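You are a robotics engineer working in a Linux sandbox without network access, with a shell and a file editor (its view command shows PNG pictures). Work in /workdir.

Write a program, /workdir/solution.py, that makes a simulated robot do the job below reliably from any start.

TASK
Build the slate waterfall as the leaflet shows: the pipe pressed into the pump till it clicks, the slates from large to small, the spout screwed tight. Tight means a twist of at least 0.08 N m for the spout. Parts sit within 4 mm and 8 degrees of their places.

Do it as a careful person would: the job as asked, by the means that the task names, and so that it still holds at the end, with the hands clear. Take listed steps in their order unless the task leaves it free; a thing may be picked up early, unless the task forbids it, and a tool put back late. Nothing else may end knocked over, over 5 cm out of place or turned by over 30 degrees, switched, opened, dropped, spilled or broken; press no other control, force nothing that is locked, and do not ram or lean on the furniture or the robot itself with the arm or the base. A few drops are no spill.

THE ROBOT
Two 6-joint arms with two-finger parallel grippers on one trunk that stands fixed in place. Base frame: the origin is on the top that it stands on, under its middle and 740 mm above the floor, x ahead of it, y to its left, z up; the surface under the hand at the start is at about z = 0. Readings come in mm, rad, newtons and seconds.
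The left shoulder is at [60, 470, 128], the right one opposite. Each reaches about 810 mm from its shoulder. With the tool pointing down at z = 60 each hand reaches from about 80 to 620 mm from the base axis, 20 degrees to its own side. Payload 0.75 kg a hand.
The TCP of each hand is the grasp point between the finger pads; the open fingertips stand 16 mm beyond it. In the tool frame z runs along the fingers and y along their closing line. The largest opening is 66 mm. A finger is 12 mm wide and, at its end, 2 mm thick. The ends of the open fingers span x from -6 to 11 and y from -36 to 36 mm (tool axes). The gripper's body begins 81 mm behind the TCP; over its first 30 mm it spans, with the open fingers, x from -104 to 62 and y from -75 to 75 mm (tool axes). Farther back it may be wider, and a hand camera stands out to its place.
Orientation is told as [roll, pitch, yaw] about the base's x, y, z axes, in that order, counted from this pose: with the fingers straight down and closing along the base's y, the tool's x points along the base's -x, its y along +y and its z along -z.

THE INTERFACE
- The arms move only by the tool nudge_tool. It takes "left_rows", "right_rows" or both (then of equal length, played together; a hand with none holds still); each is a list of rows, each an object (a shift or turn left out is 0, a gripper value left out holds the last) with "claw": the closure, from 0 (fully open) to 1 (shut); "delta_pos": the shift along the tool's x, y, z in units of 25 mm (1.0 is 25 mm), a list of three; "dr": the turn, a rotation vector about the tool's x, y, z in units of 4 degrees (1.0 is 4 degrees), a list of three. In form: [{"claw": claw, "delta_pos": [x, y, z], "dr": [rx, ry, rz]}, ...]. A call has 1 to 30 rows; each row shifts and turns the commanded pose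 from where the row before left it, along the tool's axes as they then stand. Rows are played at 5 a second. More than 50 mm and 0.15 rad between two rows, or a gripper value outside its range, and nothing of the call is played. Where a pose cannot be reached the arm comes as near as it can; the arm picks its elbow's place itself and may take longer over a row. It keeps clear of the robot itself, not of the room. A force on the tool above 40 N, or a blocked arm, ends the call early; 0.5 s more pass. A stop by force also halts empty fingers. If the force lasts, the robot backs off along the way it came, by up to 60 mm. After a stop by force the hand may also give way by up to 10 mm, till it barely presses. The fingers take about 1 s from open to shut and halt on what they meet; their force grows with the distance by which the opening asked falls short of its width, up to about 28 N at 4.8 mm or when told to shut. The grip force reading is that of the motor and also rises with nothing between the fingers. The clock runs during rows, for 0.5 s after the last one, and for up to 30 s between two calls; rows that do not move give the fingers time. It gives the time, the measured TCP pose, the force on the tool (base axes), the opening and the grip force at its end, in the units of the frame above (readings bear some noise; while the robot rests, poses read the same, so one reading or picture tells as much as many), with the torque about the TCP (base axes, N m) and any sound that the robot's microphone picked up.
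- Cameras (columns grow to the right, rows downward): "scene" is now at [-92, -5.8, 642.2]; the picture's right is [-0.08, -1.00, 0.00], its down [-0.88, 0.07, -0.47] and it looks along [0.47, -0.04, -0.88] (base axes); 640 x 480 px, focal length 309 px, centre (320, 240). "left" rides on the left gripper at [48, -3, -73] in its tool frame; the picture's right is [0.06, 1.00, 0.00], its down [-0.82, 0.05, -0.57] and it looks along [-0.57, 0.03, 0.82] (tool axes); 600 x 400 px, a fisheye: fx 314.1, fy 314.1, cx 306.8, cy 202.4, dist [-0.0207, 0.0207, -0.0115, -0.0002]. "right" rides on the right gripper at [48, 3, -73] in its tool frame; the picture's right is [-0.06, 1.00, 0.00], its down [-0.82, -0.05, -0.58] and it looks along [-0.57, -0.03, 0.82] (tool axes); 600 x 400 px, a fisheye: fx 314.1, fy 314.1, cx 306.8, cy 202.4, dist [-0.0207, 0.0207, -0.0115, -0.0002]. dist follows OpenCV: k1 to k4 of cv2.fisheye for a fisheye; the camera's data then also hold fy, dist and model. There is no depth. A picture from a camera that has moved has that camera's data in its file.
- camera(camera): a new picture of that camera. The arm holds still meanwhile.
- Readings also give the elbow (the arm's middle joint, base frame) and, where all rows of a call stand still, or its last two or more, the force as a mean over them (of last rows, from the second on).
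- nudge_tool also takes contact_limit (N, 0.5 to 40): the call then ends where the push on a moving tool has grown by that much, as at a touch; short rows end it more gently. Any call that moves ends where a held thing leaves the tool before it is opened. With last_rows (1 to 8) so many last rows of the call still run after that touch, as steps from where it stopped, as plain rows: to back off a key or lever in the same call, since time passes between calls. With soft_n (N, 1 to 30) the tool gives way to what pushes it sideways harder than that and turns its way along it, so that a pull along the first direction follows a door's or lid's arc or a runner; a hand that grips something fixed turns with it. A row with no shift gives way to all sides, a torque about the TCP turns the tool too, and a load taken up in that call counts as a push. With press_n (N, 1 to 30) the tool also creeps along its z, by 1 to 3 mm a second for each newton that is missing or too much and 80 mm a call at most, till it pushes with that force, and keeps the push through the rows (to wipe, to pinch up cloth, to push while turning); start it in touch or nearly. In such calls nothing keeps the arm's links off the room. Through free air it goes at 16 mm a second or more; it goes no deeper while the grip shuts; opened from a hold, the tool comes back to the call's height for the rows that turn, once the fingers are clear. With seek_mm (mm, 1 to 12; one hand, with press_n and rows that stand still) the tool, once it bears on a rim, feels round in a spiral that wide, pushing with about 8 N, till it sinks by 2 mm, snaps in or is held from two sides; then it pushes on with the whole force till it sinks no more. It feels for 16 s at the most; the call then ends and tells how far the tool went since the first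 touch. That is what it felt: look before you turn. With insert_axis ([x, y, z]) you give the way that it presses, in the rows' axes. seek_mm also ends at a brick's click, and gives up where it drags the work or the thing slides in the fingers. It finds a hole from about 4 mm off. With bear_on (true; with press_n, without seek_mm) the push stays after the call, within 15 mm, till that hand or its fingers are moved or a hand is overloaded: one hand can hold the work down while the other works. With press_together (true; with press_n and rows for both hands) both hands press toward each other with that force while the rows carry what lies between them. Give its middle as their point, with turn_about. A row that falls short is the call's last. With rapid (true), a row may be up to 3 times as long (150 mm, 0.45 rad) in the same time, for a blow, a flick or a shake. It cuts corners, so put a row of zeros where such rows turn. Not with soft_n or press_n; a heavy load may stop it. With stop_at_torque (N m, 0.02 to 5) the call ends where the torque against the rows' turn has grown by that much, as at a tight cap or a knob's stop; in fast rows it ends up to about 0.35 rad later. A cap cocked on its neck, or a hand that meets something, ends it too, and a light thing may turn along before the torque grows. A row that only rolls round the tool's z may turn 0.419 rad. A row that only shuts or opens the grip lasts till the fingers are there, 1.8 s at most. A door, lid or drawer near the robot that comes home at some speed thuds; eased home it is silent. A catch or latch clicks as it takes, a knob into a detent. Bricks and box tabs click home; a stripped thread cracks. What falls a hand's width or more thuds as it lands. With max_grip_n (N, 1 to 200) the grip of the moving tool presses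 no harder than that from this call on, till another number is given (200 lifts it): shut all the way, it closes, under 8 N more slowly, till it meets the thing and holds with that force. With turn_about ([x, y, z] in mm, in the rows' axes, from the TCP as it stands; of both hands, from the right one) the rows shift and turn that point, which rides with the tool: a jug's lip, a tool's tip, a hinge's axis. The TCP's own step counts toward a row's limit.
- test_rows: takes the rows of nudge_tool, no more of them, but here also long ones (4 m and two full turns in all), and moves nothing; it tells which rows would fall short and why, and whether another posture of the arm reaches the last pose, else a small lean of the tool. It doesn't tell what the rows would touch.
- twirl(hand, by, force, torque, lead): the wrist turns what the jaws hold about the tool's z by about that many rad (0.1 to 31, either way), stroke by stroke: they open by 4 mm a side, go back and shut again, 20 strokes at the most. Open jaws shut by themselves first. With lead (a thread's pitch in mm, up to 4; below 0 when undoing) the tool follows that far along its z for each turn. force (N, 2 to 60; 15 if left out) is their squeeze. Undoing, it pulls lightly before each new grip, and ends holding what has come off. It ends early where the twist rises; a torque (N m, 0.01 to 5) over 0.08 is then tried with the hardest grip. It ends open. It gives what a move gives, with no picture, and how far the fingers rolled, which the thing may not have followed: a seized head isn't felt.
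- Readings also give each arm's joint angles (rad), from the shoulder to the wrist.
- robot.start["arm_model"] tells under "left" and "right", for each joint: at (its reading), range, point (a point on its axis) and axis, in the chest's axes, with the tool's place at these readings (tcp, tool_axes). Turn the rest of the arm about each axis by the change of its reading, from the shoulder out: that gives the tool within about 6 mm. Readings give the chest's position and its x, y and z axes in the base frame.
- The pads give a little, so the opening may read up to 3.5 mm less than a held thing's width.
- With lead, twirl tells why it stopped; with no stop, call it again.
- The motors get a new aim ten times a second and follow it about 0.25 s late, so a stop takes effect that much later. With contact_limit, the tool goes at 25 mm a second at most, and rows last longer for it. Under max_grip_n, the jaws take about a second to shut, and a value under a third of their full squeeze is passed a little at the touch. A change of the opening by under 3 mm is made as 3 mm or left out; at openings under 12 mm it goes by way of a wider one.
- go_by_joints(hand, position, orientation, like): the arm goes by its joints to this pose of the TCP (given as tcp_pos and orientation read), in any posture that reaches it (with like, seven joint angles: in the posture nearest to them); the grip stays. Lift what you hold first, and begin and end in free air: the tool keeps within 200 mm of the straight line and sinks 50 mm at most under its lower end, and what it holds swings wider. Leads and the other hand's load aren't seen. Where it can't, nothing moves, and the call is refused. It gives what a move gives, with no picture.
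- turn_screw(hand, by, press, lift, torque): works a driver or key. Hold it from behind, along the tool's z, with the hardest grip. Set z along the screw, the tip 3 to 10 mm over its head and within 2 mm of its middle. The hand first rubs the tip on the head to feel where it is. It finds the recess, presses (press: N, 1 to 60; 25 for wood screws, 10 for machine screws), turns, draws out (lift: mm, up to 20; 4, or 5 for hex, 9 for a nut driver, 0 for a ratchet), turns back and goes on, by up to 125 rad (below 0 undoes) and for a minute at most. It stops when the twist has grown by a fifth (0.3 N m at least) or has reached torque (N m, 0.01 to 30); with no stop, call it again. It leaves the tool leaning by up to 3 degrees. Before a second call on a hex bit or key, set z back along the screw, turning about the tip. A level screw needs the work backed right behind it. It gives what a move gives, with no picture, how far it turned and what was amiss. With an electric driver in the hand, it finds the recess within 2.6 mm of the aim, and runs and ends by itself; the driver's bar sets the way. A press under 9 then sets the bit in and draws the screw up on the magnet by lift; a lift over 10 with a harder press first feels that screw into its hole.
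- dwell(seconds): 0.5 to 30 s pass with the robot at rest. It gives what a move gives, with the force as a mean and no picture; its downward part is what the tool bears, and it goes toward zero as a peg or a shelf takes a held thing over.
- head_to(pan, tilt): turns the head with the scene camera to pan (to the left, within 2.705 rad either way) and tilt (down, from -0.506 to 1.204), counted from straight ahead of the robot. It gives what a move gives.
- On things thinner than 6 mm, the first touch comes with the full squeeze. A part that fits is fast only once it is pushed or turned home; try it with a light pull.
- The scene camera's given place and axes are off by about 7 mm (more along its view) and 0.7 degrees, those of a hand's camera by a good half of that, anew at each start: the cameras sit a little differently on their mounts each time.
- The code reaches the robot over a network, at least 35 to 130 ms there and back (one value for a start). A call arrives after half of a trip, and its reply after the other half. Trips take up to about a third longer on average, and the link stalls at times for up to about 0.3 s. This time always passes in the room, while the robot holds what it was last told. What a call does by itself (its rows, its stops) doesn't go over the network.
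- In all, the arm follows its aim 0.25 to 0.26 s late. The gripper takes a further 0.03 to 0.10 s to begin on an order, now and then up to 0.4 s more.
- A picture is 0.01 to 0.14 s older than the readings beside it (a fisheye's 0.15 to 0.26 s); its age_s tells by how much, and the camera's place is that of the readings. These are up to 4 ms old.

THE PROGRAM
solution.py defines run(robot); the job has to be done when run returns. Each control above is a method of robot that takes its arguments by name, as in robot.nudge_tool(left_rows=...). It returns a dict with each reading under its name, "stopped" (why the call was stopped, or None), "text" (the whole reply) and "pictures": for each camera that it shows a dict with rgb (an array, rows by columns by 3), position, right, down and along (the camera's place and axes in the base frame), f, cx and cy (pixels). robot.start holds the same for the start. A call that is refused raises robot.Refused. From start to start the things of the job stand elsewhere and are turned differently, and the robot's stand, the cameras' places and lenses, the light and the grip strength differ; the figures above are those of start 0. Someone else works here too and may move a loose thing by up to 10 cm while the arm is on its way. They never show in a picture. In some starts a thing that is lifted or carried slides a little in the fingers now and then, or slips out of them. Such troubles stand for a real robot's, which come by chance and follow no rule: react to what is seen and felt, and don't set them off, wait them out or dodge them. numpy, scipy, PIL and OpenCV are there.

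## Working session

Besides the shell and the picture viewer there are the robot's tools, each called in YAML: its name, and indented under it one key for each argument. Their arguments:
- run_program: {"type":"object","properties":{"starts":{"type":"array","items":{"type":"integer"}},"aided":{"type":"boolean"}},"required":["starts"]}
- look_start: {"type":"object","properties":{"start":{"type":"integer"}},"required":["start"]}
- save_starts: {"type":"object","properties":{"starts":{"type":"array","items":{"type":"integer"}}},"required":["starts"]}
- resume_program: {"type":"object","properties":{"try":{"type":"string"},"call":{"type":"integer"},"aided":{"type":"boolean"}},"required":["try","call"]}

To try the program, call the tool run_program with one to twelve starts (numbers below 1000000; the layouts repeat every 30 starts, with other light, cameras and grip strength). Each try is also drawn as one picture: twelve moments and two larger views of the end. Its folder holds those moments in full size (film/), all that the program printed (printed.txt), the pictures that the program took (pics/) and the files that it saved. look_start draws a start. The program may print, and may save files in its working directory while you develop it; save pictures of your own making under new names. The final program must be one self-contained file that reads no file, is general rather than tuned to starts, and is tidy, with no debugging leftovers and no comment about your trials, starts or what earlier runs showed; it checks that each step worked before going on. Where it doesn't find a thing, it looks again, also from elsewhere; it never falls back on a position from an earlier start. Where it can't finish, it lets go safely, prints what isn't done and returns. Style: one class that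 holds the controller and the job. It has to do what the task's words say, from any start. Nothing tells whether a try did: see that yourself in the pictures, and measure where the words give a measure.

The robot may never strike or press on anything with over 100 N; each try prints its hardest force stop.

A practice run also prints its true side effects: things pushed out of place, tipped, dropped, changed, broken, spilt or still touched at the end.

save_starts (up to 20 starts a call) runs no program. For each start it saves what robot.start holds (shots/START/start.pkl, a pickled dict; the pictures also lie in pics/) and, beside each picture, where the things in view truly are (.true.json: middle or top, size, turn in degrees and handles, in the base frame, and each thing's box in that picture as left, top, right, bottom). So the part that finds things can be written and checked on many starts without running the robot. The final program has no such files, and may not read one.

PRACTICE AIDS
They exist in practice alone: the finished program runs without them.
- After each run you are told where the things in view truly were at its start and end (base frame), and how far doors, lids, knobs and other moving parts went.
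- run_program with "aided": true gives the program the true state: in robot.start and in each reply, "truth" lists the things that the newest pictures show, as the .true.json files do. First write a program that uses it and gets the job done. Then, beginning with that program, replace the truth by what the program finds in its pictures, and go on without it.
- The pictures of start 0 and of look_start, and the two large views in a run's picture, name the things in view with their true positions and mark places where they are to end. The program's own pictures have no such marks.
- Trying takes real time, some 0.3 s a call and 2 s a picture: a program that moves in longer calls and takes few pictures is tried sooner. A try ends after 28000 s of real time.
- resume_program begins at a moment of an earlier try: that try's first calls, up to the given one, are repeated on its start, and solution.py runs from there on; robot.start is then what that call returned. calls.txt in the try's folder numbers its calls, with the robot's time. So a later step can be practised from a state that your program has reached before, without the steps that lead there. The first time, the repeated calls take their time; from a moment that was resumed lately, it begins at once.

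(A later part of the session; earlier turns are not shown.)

```bash
cd /workdir && cat src/c_parts.py src/f_space.py; cat dev/hook.py
```

```text
# ---------------------------------------------------------------- the kit
# A part's frame has its origin under its middle and x along its length.

def level(outline, z):
    return np.c_[outline, np.broadcast_to(z, len(outline))]


def make_shape(size, colour, patch, edges, profile=(), middle=None, tint=None, matt=True, shade=(-2, 2), details=(),
               leafy=False, rough=0.0):
    """`colour` is the part's redness and blueness beside the table's, and `shade` the range of its brightness.
    `patch` holds points of that colour; the fringe round the part holds points that lack it.
    `details` are edges that show only from close by. The symmetry is the number of yaws at which it looks the same."""
    outline = circle(size[0] + 16, count=12) if profile else loop(rectangle(size[0] + 14, size[1] + 14), 0)[::4, :2]
    return Record(size=size, colours=np.float32(colour).reshape(-1, 2), shade=shade, patch=patch, edges=np.vstack(edges),
                  fringe=level(outline, patch[:, 2].mean()), profile=profile, round=bool(profile), matt=matt,
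                  middle=size[2] if middle is None else middle, tint=None if tint is None else np.array(tint),
                  details=details, leafy=leafy, rough=rough, symmetry=24 if profile else 2, lay=np.eye(4))


def make_fallen(shape, height, slope=0.0, edges=(), profile=(), patch=None, symmetry=1):
    """A round part as it lies on its side, with its middle at this height and x toward its top.
    More of its edges and profile may show then."""
    lay = make_pose(height * UP, turn(1, math.pi / 2 - slope)) @ upright(0, 0, -shape.size[2] / 2)
    fallen = make_shape(shape.size[::-1], shape.colours, apply(lay, shape.patch) if patch is None else patch,
                        [shape.edges, *edges], middle=height, matt=False, leafy=shape.leafy, rough=shape.rough)
    fallen.lay, fallen.profile, fallen.symmetry = lay, [*shape.profile, *profile], symmetry
    return fallen


def frame_points(length, width, z):
    return loop(rectangle(length, width), z)[::3, :3]


def make_slate(length, width, colour):
    patch = level(np.vstack([oval(length * share, width * share)[::6] for share in (0.5, 0.8)]), 10)
    return make_shape((length, width, 10), colour, patch,
                      [loop(oval(length - 1.5, width - 1), 9.5, rough=0.8), hole(circle(13.6), 9.3)], shade=(-1.1, 0.6))


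def make_pipe(lowest, middle, foot=(), rough=0.0):
    """The pipe as it shows above the height `lowest`."""
    joints = np.linspace(lowest, 146, 5)
    return make_shape((12, 12, 158), (0.23, -0.53), level(np.zeros((12, 2)), np.linspace(65, 150, 12)),
                      [loop(circle(6.6), 157.8, rough=0.4), *foot], middle=middle, matt=False, rough=rough,
                      profile=[(5.85, low, 5.85, high) for low, high in zip(joints, joints[1:])] + [(3.8, 149, 3.8, 157)])


def make_spacer(*bore):
    patch = np.vstack([level(circle(19, count=8), z) for z in (8, 14)])
    return make_shape((24, 24, 14), [(0.36, -0.22), (0.24, -0.45)], patch,
                      [loop(circle(23.8), 14), *bore, loop(circle(24), 0, -1, rough=0.7)], [(12, 0, 12, 14)])


def make_leaflet():
    """Its origin is the middle of the sheet's foot; the sheet leans back toward x."""
    edges = loop(rectangle(303, 426) + (151.5, 0), 0, rough=2.5)
    edges[:, :12] = (edges[:, :12].reshape(-1, 4, 3) @ LEAFLET_TILT.T * [[1], [1], [1], [0]]).reshape(-1, 12)
    patch, fringe = ((frame_points(303 + extra, 426 + extra, 0) + (151.5, 0, 0)) @ LEAFLET_TILT.T for extra in (-14, 40))
    shape = make_shape((100, 100, 263), (-0.18, 0.23), patch, [edges], middle=0, shade=(0.25, 2))
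    shape.fringe = fringe
    return shape


LEAFLET_TILT = turn(1, math.radians(-60))
LEAFLET_CORNERS = np.array([(x, y, z) for x, z in ((8, 15), (152, 263), (152, 0)) for y in (-215, 215)])
SLATES = ("largest slate", "large slate", "middle slate", "small slate", "smallest slate")
SLATE_COLOURS = ((-0.26, 0.32), (-0.14, 0.34), (-0.28, 0.22), (-0.2, 0.26), (-0.24, 0.32))
CUP_HOLES = ((78, 46), (-78, -46))
DECK_DOTS = [(x, y) for x in range(-90, 91, 20) for y in range(-60, 61, 20)
             if norm(np.array([(0, 0), *CUP_HOLES]) - (x, y)).min() > 25]
SHAPES = {
    "leaflet": make_leaflet(),
    "basin": make_shape((220, 160, 56), (-0.7, 0.28), frame_points(205, 145, 50),
                        [box_edges(220, 160, 56), hole(rectangle(210, 150), 56)], tint=(-1, 0.6, 0.4)),
    "pump": make_shape((40, 32, 34), (-0.18, 0.23), frame_points(30, 22, 34),
                       [box_edges(40, 32, 34), hole(circle(13), 34)], shade=(-1.6, 0.3)),
    "jacket": make_shape((58, 50, 26), (-0.76, 0.6), frame_points(50, 42, 26),
                         [box_edges(58, 50, 26), hole(rectangle(42, 34), 26)]),
    "pipe": make_pipe(30, 12),
    "held pipe": make_pipe(3, 43, [loop(circle(11.7), 2, -1)] * 2, rough=0.5),
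    "built pipe": make_pipe(18, 0),
    "stand": make_shape((44, 44, 30), (-0.16, 0.14), frame_points(32, 32, 30), [box_edges(44, 44, 30)],
                        matt=False),
    "deck": make_shape((208, 148, 21), (-0.16, 0.14), np.vstack([frame_points(90, 70, 6), frame_points(192, 132, 6)]),
                       [loop(rectangle(208, 148), 6), loop(circle(27.2), 21.2), hole(circle(13.3), 21.4),
                        *(hole(circle(35, centre), 6) for centre in CUP_HOLES)], middle=6, shade=(-0.4, 0.9),
                       details=[hole(circle(4, dot), 6)[::3] for dot in DECK_DOTS]),
    "cup": make_shape((38, 38, 66), (-0.58, -0.8), level(np.vstack([circle(10, count=6), circle(22, count=12)]), 52),
                      [loop(circle(38), 38), hole(circle(34.5), 38), loop(circle(28), 0, -1, rough=0.5)],
                      [(14, 0, 17, 25), (19, 29, 19, 37)], middle=37, matt=False, leafy=True),
    "spacer": make_spacer(hole(circle(14.4), 14)),
    "held spacer": make_spacer(),
    "spout": make_shape((25, 25, 29), (0.14, -0.55), level(circle(16, count=12), 13),
                        [loop(circle(14), 29), hole(circle(7.5), 29), loop(circle(25), 11.5, rough=0.4),
                         loop(circle(25), 0, -1, rough=0.7)], [(12.5, 0, 12.5, 11.5)], middle=20, matt=False),
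    **{name: make_slate(124 - 18 * rank, 56 - 4 * rank, SLATE_COLOURS[rank]) for rank, name in enumerate(SLATES)},
}
FALLEN = {"fallen pipe": make_fallen(SHAPES["held pipe"], 6, patch=frame_points(140, 7, 6)),
          "fallen cup": make_fallen(SHAPES["cup"], 19), "tipped cup": make_fallen(SHAPES["cup"], 20, slope=0.19),
          "fallen spacer": make_fallen(SHAPES["spacer"], 12, edges=[loop(circle(14.4)[::-1], 0, -1)], symmetry=2),
          "fallen spout": make_fallen(SHAPES["spout"], 12.5, profile=[(6.3, 16, 5, 23)])}
SHAPES.update(FALLEN)
KIT = {"pump": 1, "jacket": 1, "pipe": 1, "deck": 1, "cup": 2, "spacer": 4, "spout": 1,
       **{name: 1 for name in SLATES}}


def make_step(kind, z, entry, guide, xy=(0, 0), yaw=0, proud=0.0):
    """A part's place in the basin's frame, the height at which it meets its guide, and that guide.
    The hand lowers it to `rest`; it sinks, or is pressed or screwed down, for the last `proud` mm."""
    return Record(kind=kind, place=upright(*xy, z, math.radians(yaw)), entry=entry, guide=guide, rest=z + proud)


PIPE_FOOT = 26
PIPE_SHOULDER = PIPE_FOOT + 148
PIPE_TOP = PIPE_FOOT + 158
STEPS = [make_step("pump", 6, 12, "basin"), make_step("jacket", 12, 40, "pump"),
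         make_step("pipe", PIPE_FOOT, 40, "pump", proud=1.2), make_step("deck", 46, PIPE_SHOULDER, "pipe"),
         *(make_step("cup", 23, 52, "deck", xy, proud=10) for xy in CUP_HOLES),
         *(step for rank, yaw in enumerate((0, 60, 120, 20)) for step in (
             make_step(SLATES[rank], 67 + 24 * rank, PIPE_SHOULDER, "pipe", yaw=yaw),
             make_step("spacer", 77 + 24 * rank, PIPE_SHOULDER, "pipe"))),
         make_step(SLATES[4], 163, PIPE_SHOULDER, "pipe", yaw=90), make_step("spout", 173, PIPE_TOP, "pipe", proud=7)]
INTO_STAND = make_step("pipe", 5, 30, "stand")


def make_hold(tip, depth, ways, squeeze=200, leans=(24, 30, 38, 18, 10, 0, 46, -12, -24)):
    """How a part is gripped: the fingertips' height above its foot, how far up the pads it is held, the force,
    and the hand's leans. Each of the `ways` is the hand's heading (degrees from the part's length), the width
    between the fingers, and perhaps the x and y at which they grip, if not at the part's middle."""
    return Record(tip=tip, depth=depth, ways=ways, squeeze=squeeze, leans=leans)


HOLDS = {"pump": make_hold(14, 9, [(0, 32), (90, 40)]), "jacket": make_hold(7, 9, [(0, 50)], squeeze=9),
         "pipe": make_hold(31, 12, [(0, 12)], leans=(41,)),
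         "stud": make_hold(150.5, 4, [(0, 8)], leans=(0, 10, 18, 26, 34, -12)),
         "deck": make_hold(9, 6, [(heading, 28) for heading in range(0, 180, 15)], leans=(41,)),
         "cup": make_hold(22, 10.5, [(0, 38)], squeeze=15), "spacer": make_hold(2.5, 6, [(0, 24)]),
         "spout": make_hold(1.5, 5, [(0, 25)]),
         **{name: make_hold(1.5, 4.5, [(0, SHAPES[name].size[1])]) for name in SLATES},
         **{name: make_hold(tip, depth, [(heading, SHAPES[name].size[1], x) for heading in (0, 180)], squeeze,
                            leans=(-44, -38, -24, 0, 24, 38, 46))
            for name, tip, depth, x, squeeze in zip(FALLEN, (0.8, 8.5, 9.5, 4.7, 5.5), (3.5, 10.5, 10.5, 6, 5),
                                                    (-36, 0, 0, 2.5, -6), (200, 15, 15, 200, 200))}}
# Holds that only do for moving a part out of a tight spot: the jacket by a wall, a slate askew or by its hole.
ASKEW = ([(12, 60)], [(20, 59)], [(30, 59)], [(25, 52), (45, 58)], [(35, 46), (65, 51), (90, 52)])
MAKESHIFTS = {"jacket": make_hold(11, 9, [(0, 8, 0, 21), (0, 8, 0, -21), (90, 8, 25, 0), (90, 8, -25, 0)], squeeze=9),
              **{name: make_hold(1.5, 4.5, [(side * heading, width) for heading, width in ways for side in (1, -1)])
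                 for name, ways in zip(SLATES, ASKEW)}}
HOOK = make_hold(6.3, 6, [(heading, 0) for heading in range(0, 180, 15)], leans=(38, 30, 46))


def make_grip(hold, lean, heading, width, x=0, y=0):
    """One way to hold a part; its pose is the tool's in the part's frame."""
    slant = math.radians(lean)
    axes = tool_axes(math.radians(heading), slant)
    height = hold.tip + hold.depth * math.cos(slant) + max(5.5 * math.sin(slant), -3.5 * math.sin(slant))
    return Record(pose=make_pose((x, y, height) - axes @ (2.5, 0, 16 - hold.depth), axes), lean=lean,
                  squeeze=hold.squeeze, width=width, cost=abs(lean - hold.leans[0]) / 40 + math.hypot(x, y) / 25)


def righted(kind, grip):
    """The same grip in the frame that the part has when it stands upright."""
    return Record(**{**vars(grip), "pose": inverse(SHAPES[kind].lay) @ grip.pose})


def standing(kind):
    return kind.split()[-1] if kind in FALLEN else kind


def stances(kind, pose):
    """The poses in which a part looks the same."""
    return [pose @ upright(0, 0, 0, yaw) for yaw in np.linspace(0, 2 * math.pi, SHAPES[kind].symmetry, endpoint=False)]


def nearest_stance(kind, pose, like):
    return min(stances(kind, pose), key=lambda stance: abs(wrap(yaw_of(stance) - yaw_of(like))))


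# ---------------------------------------------------------------- free space
# The arms are rows of balls (x, y, z, radius); everything else is a box or a cylinder, rounded by some radius.

FINGER_BALLS = np.array([(-3.5, 1, 14, 2), (3.5, 1, 14, 2), (0, 2, 6, 6), (0, 4, -6, 8), (0, 7, -22, 12),
                         (0, 10, -42, 17), (0, 12, -62, 22)], float)
HAND_BALLS = np.array([*((x, y, -95, 17) for x in (-10, 12) for y in np.linspace(-60, 60, 6)),
                       *((x, y, -87, 9) for x in (-17, 19) for y in (-69, 69)),
                       (51, 0, -78, 16), (38, 0, -100, 14), (0, 0, -108, 28), (-30, 0, -107, 25), (-56, 0, -116, 26),
                       (-80, 0, -125, 28), (-48, 0, -145, 22), (0, 0, -145, 34), (0, 0, -195, 38)], float)
UNDERSIDE = np.vstack([level(circle(2, count=8), 0), level(circle(1.4, count=4), -0.7), -UP])


def make_box(pose, size, rounding=0.0, cylinder=False):
    """A box, or the cylinder within it, that stands on the origin of `pose`."""
    return Record(frame=inverse(pose @ upright(0, 0, size[2] / 2)), half=np.array(size) / 2 - rounding,
                  rounding=rounding, cylinder=cylinder)


def make_post(x, y, diameter, top, bottom=0.0, rounding=0.0):
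    return make_box(upright(x, y, bottom), (diameter, diameter, top - bottom), rounding, True)


def hand_balls(opening):
    finger = FINGER_BALLS + (0, opening / 2, 0, 0)
    return np.vstack([finger, finger * (1, -1, 1, 1), HAND_BALLS])


def arm_balls(hand, q, balls):
    """The balls of a whole arm (hand's `balls` first) for a stack of true joint vectors."""
    elbow, wrist, tcp, axes = chain(hand, np.atleast_2d(q))
    forearm = wrist[:, None] + (elbow - wrist)[:, None] * np.linspace(0.15, 1, 6)[:, None]
    centres = np.concatenate([tcp[:, None] + np.einsum("nij,kj->nki", axes, balls[:, :3]), forearm], 1)
    return centres, np.r_[balls[:, 3], [38] * 6]


def gaps(centres, radii, boxes):
    """For each ball, its distance from the nearest box."""
    least = np.full(centres.shape[:-1], 1e3)
    for box in boxes:
        local = np.abs(apply(box.frame, centres))
        if box.cylinder:
            local[..., 0], local[..., 1] = norm(local[..., :2]), 0
        beyond = local - box.half
        least = np.minimum(least, norm(np.maximum(beyond, 0)) + np.minimum(beyond.max(-1), 0) - box.rounding)
    return least - radii


def screened(eye, points, boxes):
    """For each point, whether a box stands between it and the eye."""
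    hidden = np.zeros(len(points), bool)
    for box in boxes:
        half = (box.half + 0.8 * box.rounding) * ((0.9, 0.9, 1) if box.cylinder else 1) - 0.5
        start, way = apply(box.frame, eye), (points - eye) @ box.frame[:3, :3].T + 1e-9
        near, far = np.sort([(-half - start) / way, (half - start) / way], axis=0)
        hidden |= np.maximum(near.max(1), 0) < np.minimum(far.min(1), 1)
    return hidden


def boxes_of(thing, in_stand=False):
    kind, pose, size = thing.kind, thing.pose, SHAPES[thing.kind].size
    if kind == "basin":
        return [make_box(pose @ upright(x, y), (length, width, 56)) for side in (-1, 1)
                for x, y, length, width in ((107.5 * side, 0, 5, 160), (0, 77.5 * side, 220, 5))]
    if kind == "deck":
        return [make_box(pose, (208, 148, 6)), make_box(pose, (28, 28, 21), cylinder=True)]
    if kind == "leaflet":
        return [make_box(pose @ make_pose(rotation=turn(1, math.radians(30))) @ upright(75, 0), (150, 428, 310))]
    stand = [make_post(*pose[:2, 3], 62, 30)] if kind == "stand" or kind == "pipe" and in_stand else []
    rounding = 0.2 * min(size) * (kind in ("cup", "spout", *SLATES))
    return stand if kind == "stand" else [make_box(pose, size, rounding, SHAPES[kind].round), *stand]


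def balls_of(kind, pose):
    """Points all over a part, as balls without a radius."""
    size = np.array(SHAPES[kind].size, float)
    steps = [np.linspace(0, side, int(side // 30) + 2) for side in size]
    points = np.stack(np.meshgrid(*steps), -1).reshape(-1, 3) - size * (0.5, 0.5, 0)
    return np.c_[apply(pose, points), np.zeros(len(points))]


FINGER_CORNERS = np.array([(-1, 0, 16), (8, 0, 16), (8, 2.5, 16), (-17, 3, -35), (29, 1, -52), (31, 28, -55),
                           (-22, 7, -81), (31, 40, -75)], float)
FEET = [make_box(upright(0, 0), (96, 96, 50), 20), *(make_post(*SHOULDER[hand][:2], 210, 10) for hand in HANDS)]
FIXTURES = [*FEET, make_post(0, 0, 70, 90), make_box(make_pose((0, 0, 65), turn(1, -0.23)), (46, 46, 560), 18),
            make_post(-110, 0, 140, 720, 540), *(make_post(*SHOULDER[hand][:2], 130, 150) for hand in HANDS)]
# The robot refuses to come this near to its own trunk and shoulders, give or take some 12 mm.
GUARDS = [make_post(0, 0, 124, 120, -50),
          *(make_post(*SHOULDER[hand][:2], *size, -50) for hand in HANDS for size in ((230, 90), (110, 180)))]


def wall_behind(leaflet_pose):
    return make_box(leaflet_pose @ upright(285, 0), (200, 3000, 1500))


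def hide_robot(view, arms):
    """Marks what the robot itself hides in a view."""
    hide(view, prism(circle(98, count=12), 0, 45), 1)
    cube = prism(rectangle(1.6, 1.6), -0.8, 0.8)
    for hand, arm in arms.items():
        hide(view, prism(circle(190, SHOULDER[hand][:2] - (12, 0), 8), 0, 15), 1)
        hide(view, prism(circle(120, SHOULDER[hand][:2], 8), 0, 100), 1)
        if hand != view.hand:
            q = arm.q + joint_errors(arm.q, arm.calibration)
            (centres,), radii = arm_balls(hand, q, hand_balls(arm.opening))
            hide(view, np.vstack([end + 30 * cube for end in (SHOULDER[hand], chain(hand, q)[0])]))
            for centre, radius in zip(centres, radii):
                hide(view, centre + (radius + 5) * cube)


# ======== development hook (not part of the solution)
import pickle, traceback, time, functools
np.set_printoptions(precision=1, suppress=True, linewidth=200)
LOG = Record(steps=[], fits=[], views=[], job=None, t=0, truth={}, depth=0, pics=0, calls=0, images={})
def pp(P): return "(%.1f %.1f %.1f y%.1f t%.1f)" % (*P[:3, 3], math.degrees(yaw_of(P)), math.degrees(tilt_of(P)))
LINES = []
def say(*a): LINES.append(" ".join(map(str, ("%4.0f" % LOG.t, *a))))
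class Spy:
    def __init__(s, r): s.r = r; s.start = r.start; s.Refused = r.Refused
    def __getattr__(s, n):
        def f(**k):
            LOG.calls += 1
            try: r = getattr(s.r, n)(**k)
            except s.r.Refused as e: say("REFUSED", n, e); raise
            LOG.t = r.get("time_s", LOG.t)
            if n == "camera": LOG.pics += 1; LOG.last = r["pictures"][k["camera"]]; LOG.truth = r.get("truth", [])
            extra = [l for l in r["text"].splitlines() if l and not l.startswith(("time_s", "left_", "right_", "chest", "head pan", "Picture", "picture", "left joints", "right joints", "stopped in"))]
            if n == "test_rows": LOG.tests = getattr(LOG, "tests", 0) + 1; LOG.calls -= 0
            elif r.get("stopped") or "press_n" in k or any(w in r["text"] for w in ("heard", "short")): say("REPLY", n, r.get("stopped"), extra)
            return r
        return f
_mv = make_view
def make_view(p):
    v = _mv(p); v.index = LOG.pics; LOG.images[v.index] = cv2.imencode('.jpg', np.asarray(p['rgb']), [1, 97, cv2.IMWRITE_JPEG_SAMPLING_FACTOR, cv2.IMWRITE_JPEG_SAMPLING_FACTOR_444])[1]; return v
_fit = fit
NAMES = {id(s): k for k, s in SHAPES.items()}
def fit(views, shape, pose, *a, **k):
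    r = _fit(views, shape, pose, *a, **k)
    import sys
    who = sys._getframe(1).f_code.co_name
    if who in ("<genexpr>", "best_fit", "locate"):
        fr = sys._getframe(1)
        while fr.f_code.co_name in ("<genexpr>", "best_fit", "locate", "<listcomp>"): fr = fr.f_back
        who = fr.f_code.co_name
    if who not in ("detect", "stand_support") and (who != "sight_basin" or r.support > 0.75):
        LOG.fits.append(dict(who=who, kind=NAMES.get(id(shape), "?"), t=LOG.t, pose=r.pose, start=pose, support=r.support, seen=r.seen, tools={h: LOG.job.tool(h) for h in HANDS}, args=(a, k),
                             views=[(v.index, v.hand, v.pose.copy(), v.lens, m.uv.astype(np.float32), m.agree.astype(np.float16), np.packbits(v.free > 0.5)) for v, m in zip(views, r.matches)]))
        r.n = len(LOG.fits) - 1
        if who in ("check_guide",) or who in VERBOSE:
            d = inverse(pose) @ r.pose
            say("fit#%d" % (len(LOG.fits) - 1), who, NAMES.get(id(shape)), "sup %.2f seen %.2f n%d" % (r.support, r.seen, len(r.matches[-1].agree)), "moved", d[:3, 3], np.degrees(to_rotvec(d[:3, :3])),
                *(["rel", pp(inverse(LOG.job.basin.pose) @ r.pose)] if who == "measure" else []))
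    return r
VERBOSE = ()
def trace(name, before=None, after=None):
    f = getattr(Builder, name)
    def g(self, *a, **k):
        LOG.job = self
        if before: say(name, before(self, *a, **k))
        LOG.depth += 1
        try: r = f(self, *a, **k)
        except RuntimeError as e:
            if not getattr(e, "told", 0): e.told = 1; say("TROUBLE in", name, e)
            raise
        finally: LOG.depth -= 1
        if after: say(name, "->", after(self, r, *a, **k))
        return r
    setattr(Builder, name, g)
def tr(thing):
    T = [t for t in LOG.truth if norm(thing.pose[:2, 3] - t["centre"][:2]) < 20]
    return "".join(" true %s %s y%.0f" % (t["name"], t["centre"], t["yaw"]) for t in T[:1])
def flush_later(s, r, *a): return flush(s, None)
def plan_text(s, p, *a, **k): return p and "%s lean %d w %d cost %.1f from %s to %s" % (p.hand, p.grip.lean, p.grip.width, p.cost, pp(p.start), p.end is not None and pp(p.end))
trace("survey", None, lambda s, r: "leaflets " + str([l.pose[:2, 3] for l in s.leaflets]) + " " + " ".join("%s(%.0f,%.0f)%.2f" % (t.kind.split()[0], *t.pose[:2, 3], t.score) for t in s.loose))
trace("confirm", None, lambda s, r, h, t: "%s %s %s %s %.2f #%d" % (r, h, t.kind, pp(t.pose), t.score, len(LOG.fits) - 1) + tr(t))
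trace("inspect", None, lambda s, r, h: h + " basin " + pp(s.basin.pose) + tr(s.basin))
def checkpoint(s, name):
    d = {k: v for k, v in s.__dict__.items() if k not in ("robot", "overviews")}
    class P(pickle.Pickler):
        def persistent_id(_, o):
            if isinstance(o, Record) and hasattr(o, "tones"): return "view"
            if isinstance(o, Record) and hasattr(o, "entry"): return "step%d" % [id(x) for x in STEPS].index(id(o))
    with open("ck_%s_%d.pkl" % (name, LOG.calls), "wb") as f: P(f).dump(d)
def restore(robot, blob):
    import io, base64, zlib
    class U(pickle.Unpickler):
        def persistent_load(_, p): return None if p == "view" else STEPS[int(p[4:])]
    s = Builder.__new__(Builder); s.__dict__.update(U(io.BytesIO(zlib.decompress(base64.b64decode(blob)))).load()); s.robot = robot; s.overviews = []; s.__dict__.setdefault("regions", dict.fromkeys(KIT, TABLE)); LOG.job = s
    return s
_comp = Builder.complete
def complete(s, st):
    if LOG.t > TMAX: raise SystemError("too long")
    if not s.setbacks: checkpoint(s, "%02d" % [id(x) for x in STEPS].index(id(st)))
    say("install ======== " + st.kind); return _comp(s, st)
Builder.complete = complete
TMAX = 4500
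_tight = Builder.tighten
def tighten(s, t):
    checkpoint(s, "tight"); return _tight(s, t)
Builder.tighten = tighten
_rec = Builder.recover
def recover(s):
    LOG.rec = getattr(LOG, "rec", 0) + (LOG.depth > 0 or bool(s.setbacks))
    if LOG.rec > MAXREC: raise SystemError("too many recoveries")
    return _rec(s)
MAXREC = 8
Builder.recover = recover
trace("plan_direct", None, None) ; trace("plan_relay", None, plan_text)
trace("pick", lambda s, t, p, *a: t.kind + " " + plan_text(s, p), lambda s, r, t, p, *a: "width %.1f" % s.arms[p.hand].opening)
trace("measure", None, lambda s, r, v, t: "%s seen %s #%d sup %.2f rel %s" % (t.kind, t.seen, LOG.best.n, LOG.best.support, pp(inverse(s.basin.pose) @ t.pose)))
trace("drag", lambda s, t, p: t.kind + " " + plan_text(s, p), flush_later); trace("complete"); trace("begin"); trace("plan_regrip", None, plan_text); trace("review", None, lambda s, r: r and "FAULT " + r); trace("tighten", None, lambda s, r, t: s.tight)
trace("press_home", None, lambda s, r, h: s.clicked); trace("put_down", lambda s, h, p: pp(p)); trace("place", lambda s, h, st: h); trace("recover", lambda s: ""); trace("fetch")
_steer = Builder.steer
STEPLOG = []
def steer(s, h, pose, point=(0, 0, 0), *aa, **k):
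    a = s.arms[h]; rec = dict(t=LOG.t, hand=h, aim0=a.aim.copy(), q0=a.q.copy(), wanted=s.joints_for(h, pose), held=a.held and a.held.kind, trim=a.trim.copy())
    r = _steer(s, h, pose, point, *aa, **k); rec.update(aim=a.aim.copy(), q=a.q.copy(), miss=r, force=a.force); LOG.steps.append(rec); STEPLOG.append("%.0f:%.1f,%.1f,%.1f|%.0f" % (apply(pose, point)[2], *r, s.arms[h].force[2])); return r
Builder.steer = steer
def flush(s, r, *a, **k):
    t = " ".join(STEPLOG if len(STEPLOG) < 14 else STEPLOG[2:9] + [".."] + STEPLOG[-5:]); STEPLOG.clear(); return ("CONTACT " if r else "") + t
trace("lower", None, flush); trace("ease_in", None, lambda s, r, h, *a: str(r) + pp(s.held_pose(h)))
trace("stroke", None, lambda s, r, *a: STEPLOG.clear() or " ".join("%.0f" % (100 * x) for x in r))
def _enter_text(s, r, *a):
    t = "%s after %d steps: " % (r, len(STEPLOG)) + " ".join(STEPLOG[-14:]); STEPLOG.clear(); return t
trace("enter", None, _enter_text)
trace("insert", None, lambda s, r, h, st, g: "%s rel %s" % (r, pp(inverse(g) @ s.held_pose(h))))
def _hold_text(s, r, h, *a, **k):
    d = inverse(LOG.before) @ s.arms[h].held.pose
    return ("ASKEW " if s.arms[h].held.askew else "") + "#%d sup %.2f moved %s %s at %s w%.1f" % (len(LOG.fits) - 1, s.arms[h].held.support or 0, d[:3, 3], np.degrees(to_rotvec(d[:3, :3])), pp(s.held_pose(h)), s.arms[h].opening)
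_ch = Builder.check_hold
def check_hold(s, h, *a, **k):
    LOG.before = s.arms[h].held.pose; return _ch(s, h, *a, **k)
Builder.check_hold = check_hold
trace("check_hold", None, _hold_text)
_bf = Builder.best_fit
def best_fit(s, *a):
    LOG.prev = getattr(LOG, "best", None); LOG.best = _bf(s, *a); return LOG.best
Builder.best_fit = best_fit
_sc = Builder.sight_closely
def sight_closely(s, v, t):
    p = t.pose
    try: _sc(s, v, t)
    finally:
        d = inverse(p) @ t.pose
        say("closely", t.kind, "joint #%d %.2f alone #%d %.2f" % (LOG.prev.n, LOG.prev.matches[-1].agree.mean(), LOG.best.n, LOG.best.support), "ALONE" if t.pose is LOG.best.pose else "", "moved", d[:3, 3], np.degrees(to_rotvec(d[:3, :3])))
Builder.sight_closely = sight_closely
_sf = Builder.sight_foot
def sight_foot(s, h, e):
    p = s.arms[h].held.pose; _sf(s, h, e); d = inverse(p) @ s.arms[h].held.pose
    say("foot", flush(s, None), "excess %.1f #%d %.2f" % (e, LOG.best.n, LOG.best.support), "moved", d[:3, 3], np.degrees(to_rotvec(d[:3, :3])))
Builder.sight_foot = sight_foot
_so = Builder.set_opening
def set_opening(s, h, w, **k):
    if STEPLOG: say("steps", flush(s, None))
    return _so(s, h, w, **k)
Builder.set_opening = set_opening
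_adjust = adjust
def adjust(S, c):
    r = _adjust(S, c); LOG.rms = r; return r
_cal = Builder.calibrate
def calibrate(s, h):
    had = bool(s.arms[h].sightings); _cal(s, h)
    if not had: say("calibrated", h, np.round(LOG.rms, 2).tolist(), np.degrees(s.arms[h].calibration[:6]), s.arms[h].calibration[6:9])
Builder.calibrate = calibrate
_run = run
def run(robot):
    t0 = time.process_time()
    try: _run(Spy(robot))
    except Exception as e: print(repr(e) if isinstance(e, (RuntimeError, SystemError)) else traceback.format_exc()[-700:])
    pickle.dump((LOG.fits, LOG.images), open("fits.pkl", "wb")); pickle.dump(LOG.steps, open("steps.pkl", "wb")); open("log.txt", "w").write("\n".join(LINES) + "\n"); print("rec", getattr(LOG, "rec", 0), "tests", getattr(LOG, "tests", 0), "END t=%.0f cpu=%.0f pics=%d" % (LOG.t, time.process_time() - t0, LOG.pics))
```

```bash
cd /workdir && cat src/a_math.py src/e_adjust.py
```

```text
"""Builds the slate waterfall: pump, jacket, pipe, deck, cups, slates with spacers, spout."""
import contextlib
import itertools
import math
from types import SimpleNamespace as Record

import cv2
import numpy as np
from scipy.spatial.transform import Rotation

# ---------------------------------------------------------------- poses and the arms' kinematics
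# Lengths are in mm, angles in rad. A pose is a 4 x 4 matrix. Joint vectors leave out the
# dummy joint and count about the same axes on both arms.

HANDS = ("left", "right")
OTHER = {"left": "right", "right": "left"}
UP = np.array([0.0, 0.0, 1.0])
TOOL_DOWN = np.diag([-1.0, 1.0, -1.0])
SHOULDER = {"left": np.array([60.0, 470.0, 128.0]), "right": np.array([60.0, -470.0, 128.0])}
JOINT_SIGN = {"left": np.array([-1, 1, 1, -1, 1, -1]), "right": np.ones(6)}
JOINT_LOW = np.array([-3.0, -1.765, 0.35, -2.7, 0.22, -2.9])
JOINT_HIGH = np.array([3.0, 1.17, 3.05, 2.7, 2.15, 2.9])
JOINT_STIFFNESS = np.array([300.0, 300.0, 300.0, 80.0, 80.0, 80.0])
UPPER_ARM = np.array([59.5, 0.0, 300.0])
FOREARM = 300.0
HAND_LENGTH = 199.8
FULL_OPENING = 66.0


def turn(axis, angle):
    """Rotation matrix about a base axis (0, 1, 2); an array of angles gives a stack of them."""
    angle = np.asarray(angle, float)
    out = np.zeros(angle.shape + (3, 3))
    i, j = (axis + 1) % 3, (axis + 2) % 3
    out[..., axis, axis] = 1
    out[..., i, i] = out[..., j, j] = np.cos(angle)
    out[..., j, i] = np.sin(angle)
    out[..., i, j] = -out[..., j, i]
    return out


def from_rotvec(vector):
    return Rotation.from_rotvec(vector).as_matrix()


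def to_rotvec(matrix):
    return Rotation.from_matrix(matrix).as_rotvec()


def wrap(angle, period=2 * math.pi):
    return (angle + period / 2) % period - period / 2


def norm(vectors):
    return np.linalg.norm(vectors, axis=-1)


def make_pose(position=(0, 0, 0), rotation=np.eye(3)):
    pose = np.eye(4)
    pose[:3, :3], pose[:3, 3] = rotation, position
    return pose


def upright(x, y, z=0.0, yaw=0.0):
    return make_pose((x, y, z), turn(2, yaw))


def inverse(pose):
    return make_pose(-pose[:3, :3].T @ pose[:3, 3], pose[:3, :3].T)


def apply(pose, points):
    return np.asarray(points, float) @ pose[:3, :3].T + pose[:3, 3]


def shifted(pose, step):
    return make_pose(pose[:3, 3] + step, pose[:3, :3])


def yaw_of(pose):
    return math.atan2(pose[1, 0], pose[0, 0])


def tilt_of(pose):
    return math.acos(min(1.0, abs(pose[2, 2])))


def tool_axes(heading, lean=0.0, roll=0.0):
    """Fingers down, the camera looking toward `heading`; `lean` swings the fingertips that way."""
    return turn(2, heading) @ turn(1, -lean) @ turn(0, roll) @ TOOL_DOWN


def facing(direction):
    """Axes whose z points along `direction`."""
    return turn(2, math.atan2(direction[1], direction[0])) @ turn(1, math.atan2(norm(direction[:2]), direction[2]))


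def chain(hand, q):
    """Elbow, wrist, TCP and tool axes for joint angles q (one vector or a stack)."""
    q = np.asarray(q, float)
    upper = turn(2, q[..., 0]) @ turn(1, q[..., 1])
    fore = upper @ turn(1, q[..., 2])
    axes = fore @ turn(2, q[..., 3]) @ turn(1, q[..., 4]) @ turn(2, q[..., 5])
    elbow = SHOULDER[hand] + upper @ UPPER_ARM
    wrist = elbow + FOREARM * fore[..., 2]
    return elbow, wrist, wrist + HAND_LENGTH * axes[..., 2], axes


def forward(hand, q):
    return make_pose(*chain(hand, q)[2:])


def backward(hand, pose, flipped=False):
    """Joint angles with the elbow up that give this pose, or None beyond the reach."""
    wrist = pose[:3, 3] - HAND_LENGTH * pose[:3, 2] - SHOULDER[hand]
    upper, span = norm(UPPER_ARM), norm(wrist)
    if not 40 < span < upper + FOREARM:
        return None
    slope = math.atan2(norm(wrist[:2]), wrist[2])
    shoulder = slope - math.acos((upper ** 2 + span ** 2 - FOREARM ** 2) / (2 * upper * span))
    shoulder -= math.atan2(UPPER_ARM[0], UPPER_ARM[2])
    fore = slope + math.acos((FOREARM ** 2 + span ** 2 - upper ** 2) / (2 * FOREARM * span))
    waist = math.atan2(wrist[1], wrist[0])
    rest = (turn(2, waist) @ turn(1, fore)).T @ pose[:3, :3]
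    roll, bend = math.atan2(rest[1, 2], rest[0, 2]), math.acos(np.clip(rest[2, 2], -1, 1))
    spin = math.atan2(rest[2, 1], -rest[2, 0])
    if flipped:
        roll, bend, spin = wrap(roll + math.pi), -bend, wrap(spin + math.pi)
    return np.array([waist, shoulder, fore - shoulder, roll, bend, spin])


def lead(hand, q, way=0.0):
    """How far the commands have to lead the joints, against the arm's weight and against the friction
    of joints that are to move forward (`way` 1) or backward (-1)."""
    elbow, wrist = (((point - SHOULDER[hand]) * turn(2, q[..., 0])[..., 0]).sum(-1) for point in chain(hand, q)[:2])
    weight, friction = np.zeros_like(q), np.zeros_like(q) + (5.7, 0, 8, 2.5, 2.6, 4)
    weight[..., 1], weight[..., 2], friction[..., 1] = (110 - wrist) / 19, (elbow - wrist) / 30, np.abs(wrist) / 39
    return (weight + friction * way) / 1000


def leverage(hand, q, point):
    """How far a point of the tool moves with each joint (3 x 6, mm/rad)."""
    tcp, axes = chain(hand, np.vstack([q, q + 1e-5 * np.eye(6)]))[2:]
    places = tcp + axes @ point
    return (places[1:] - places[0]).T / 1e-5


def thrust(hand, q, point):
    """How far the commands have to lead the joints for each newton with which a point of the tool pushes down."""
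    return -leverage(hand, q, point)[2] / 1000 / JOINT_STIFFNESS


def way_of(change):
    return np.clip(change / 1.2e-3, -1, 1)


# An arm's calibration: joint offsets, the camera's shift and turn on its mount, the base's shift
# and tilt, and the sag of shoulder and elbow at full stretch. These are their expected sizes.
CALIBRATION_SPREAD = np.r_[np.radians([1.0, 0.6, 0.6, 2.5, 2.0, 2.5]), [3.5] * 3, np.radians([0.4] * 3),
                           [2.5, 2.5, 1.5], np.radians([0.12, 0.12]), np.radians([0.3, 0.3])]


def joint_errors(q, calibration):
    errors = np.zeros_like(q) + calibration[:6]
    fore = np.sin(q[..., 1] + q[..., 2])
    errors[..., 1] += calibration[17] * (np.sin(q[..., 1] + 0.2) + fore) / 2
    errors[..., 2] += calibration[18] * fore
    return errors


def base_error(hand, calibration):
    tilt = turn(0, calibration[15]) @ turn(1, calibration[16])
    return make_pose(SHOULDER[hand] - tilt @ SHOULDER[hand] + calibration[12:15], tilt)


def true_tool(hand, q, calibration):
    """Where the TCP and the tool axes truly are when the motors read q."""
    base = base_error(hand, calibration)
    tcp, axes = chain(hand, q + joint_errors(q, calibration))[2:]
    return apply(base, tcp), base[:3, :3] @ axes


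def true_mount(mount, calibration):
    return make_pose(mount[:3, 3] + calibration[6:9], from_rotvec(calibration[9:12]) @ mount[:3, :3])


# ---------------------------------------------------------------- cameras

def project(lens, points):
    """Pixels of points given in the camera's frame."""
    x, y, z = np.moveaxis(points, -1, 0)
    if lens.dist is None:
        scale = 1 / np.maximum(z, 1e-3)
    else:
        radius = np.hypot(x, y) + 1e-9
        angle = np.minimum(np.arctan2(radius, z), 1.45)
        scale = angle * np.polyval(np.r_[lens.dist[::-1], 1], angle ** 2) / radius
    return np.stack([lens.cx + lens.fx * scale * x, lens.cy + lens.fy * scale * y], -1)


def pixels(view, points):
    return project(view.lens, (np.asarray(points, float) - view.pose[:3, 3]) @ view.pose[:3, :3])


def sample(image, uv):
    """Interpolated values of an image at pixels uv (any shape), zero outside of it."""
    flat = np.asarray(uv, np.float32).reshape(-1, 2)
    padded = np.zeros((-(-max(len(flat), 1) // 512) * 512, 2), np.float32)
    padded[:len(flat)] = flat
    values = cv2.remap(image, padded.reshape(-1, 512, 2), None, cv2.INTER_LINEAR)
    return values.reshape((-1,) + image.shape[2:])[:len(flat)].reshape(uv.shape[:-1] + image.shape[2:])


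def blur(image, sigma):
    return cv2.GaussianBlur(image, (0, 0), sigma)


def tones(rgb):
    """Log brightness, redness and blueness."""
    red, green, blue = np.moveaxis(np.log(rgb.astype(np.float32) + 12), -1, 0)
    return np.stack([(red + green + blue) / 3, red - green, blue - green], -1)


def make_view(picture):
    lens = Record(fx=picture["f"], fy=picture.get("fy", picture["f"]), cx=picture["cx"], cy=picture["cy"],
                  dist=np.array(picture["dist"]) if picture.get("dist") is not None else None)
    axes = from_rotvec(to_rotvec(np.array([picture["right"], picture["down"], picture["along"]]).T))
    rgb = blur(np.asarray(picture["rgb"], np.float32), 0.7)
    free = np.zeros(rgb.shape[:2], np.float32)
    free[3:-3, 3:-3] = 1
    if lens.dist is not None:
        rows, columns = np.indices(free.shape)
        free[np.hypot(columns - lens.cx, rows - lens.cy) > 1.02 * lens.fx] = 0
    return Record(lens=lens, pose=make_pose(picture["position"], axes), rgb=rgb, tones=tones(rgb), free=free,
                  hand=None, q=None, fields={})


# ---------------------------------------------------------------- calibration from the hands' pictures
# A site is a place where a thing has stood still (x, y, z, yaw). A sighting holds the edges of the
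# thing as one hand saw them there. Sites and both arms' calibrations are solved for together.

def make_site(pose, doubt=15.0):
    place = np.r_[pose[:2, 3], 0, yaw_of(pose)]
    return Record(place=place, prior=place.copy(), spread=np.array([doubt, doubt, 0.2, doubt / 100]))


def make_sighting(match, site, worth=12):
    """`worth` is the number of independent half-pixel measurements that all of its edges count for."""
    good = np.flatnonzero(match.agree > 0)
    good = good[::len(good) // 60 + 1]
    view = match.view
    return Record(hand=view.hand, q=view.q, mount=view.mount, lens=view.lens, site=site, points=match.points[good],
                  uv=match.uv[good], normals=match.normals[good],
                  weight=match.agree[good] * worth / max(match.agree[good].sum(), worth) / 0.5 ** 2)


def adjust(sightings, calibration):
    """Updates the calibration of one hand, and the sites that it saw, in place."""
    hand, lens, mount = sightings[0].hand, sightings[0].lens, sightings[0].mount
    sites = list({id(s.site): s.site for s in sightings}.values())
    counts = [len(s.uv) for s in sightings]
    row_view = np.repeat(np.arange(len(sightings)), counts)
    row_site = np.repeat([[id(site) for site in sites].index(id(s.site)) for s in sightings], counts)
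    q = np.array([s.q for s in sightings])
    points, uv, normals, weight = (np.concatenate([getattr(s, key) for s in sightings])
                                   for key in ("points", "uv", "normals", "weight"))
    prior, spread = (np.array([getattr(site, key) for site in sites]) for key in ("prior", "spread"))
    size = len(CALIBRATION_SPREAD)

    def misfit(arm, places):
        tcp, axes = true_tool(hand, q, arm * CALIBRATION_SPREAD)
        place = prior + places * spread
        world = np.einsum("nij,nj->ni", turn(2, place[:, 3])[row_site], points) + place[row_site, :3]
        local = np.einsum("nji,nj->ni", axes[row_view], world - tcp[row_view])
        seen = project(lens, apply(inverse(true_mount(mount, arm * CALIBRATION_SPREAD)), local))
        return ((seen - uv) * normals).sum(1)

    arm, places = calibration / CALIBRATION_SPREAD, (np.array([site.place for site in sites]) - prior) / spread
    for width in (20, 4, 1.5, 1.0):
        errors = misfit(arm, places)
        slopes = np.zeros((len(errors), size + places.size))
        for k, axis in enumerate(np.eye(size)):
            slopes[:, k] = (misfit(arm + 1e-3 * axis, places) - errors) * 1e3
        for k, axis in enumerate(np.eye(4)):
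            slopes[np.arange(len(errors)), size + 4 * row_site + k] = (misfit(arm, places + 1e-3 * axis) - errors) * 1e3
        weights = weight / (1 + (errors / width) ** 2)
        normal = slopes.T @ (slopes * weights[:, None]) + np.eye(slopes.shape[1])
        step = -np.linalg.solve(normal, slopes.T @ (weights * errors) + np.r_[arm, places.ravel()])
        arm, places = arm + step[:size], places + step[size:].reshape(-1, 4)
    calibration[:] = arm * CALIBRATION_SPREAD
    for site, place in zip(sites, prior + places * spread):
        site.place = place
    errors = np.split(misfit(arm, places), np.cumsum(counts)[:-1])
    return [math.sqrt(np.mean(part ** 2)) for part in errors]
```

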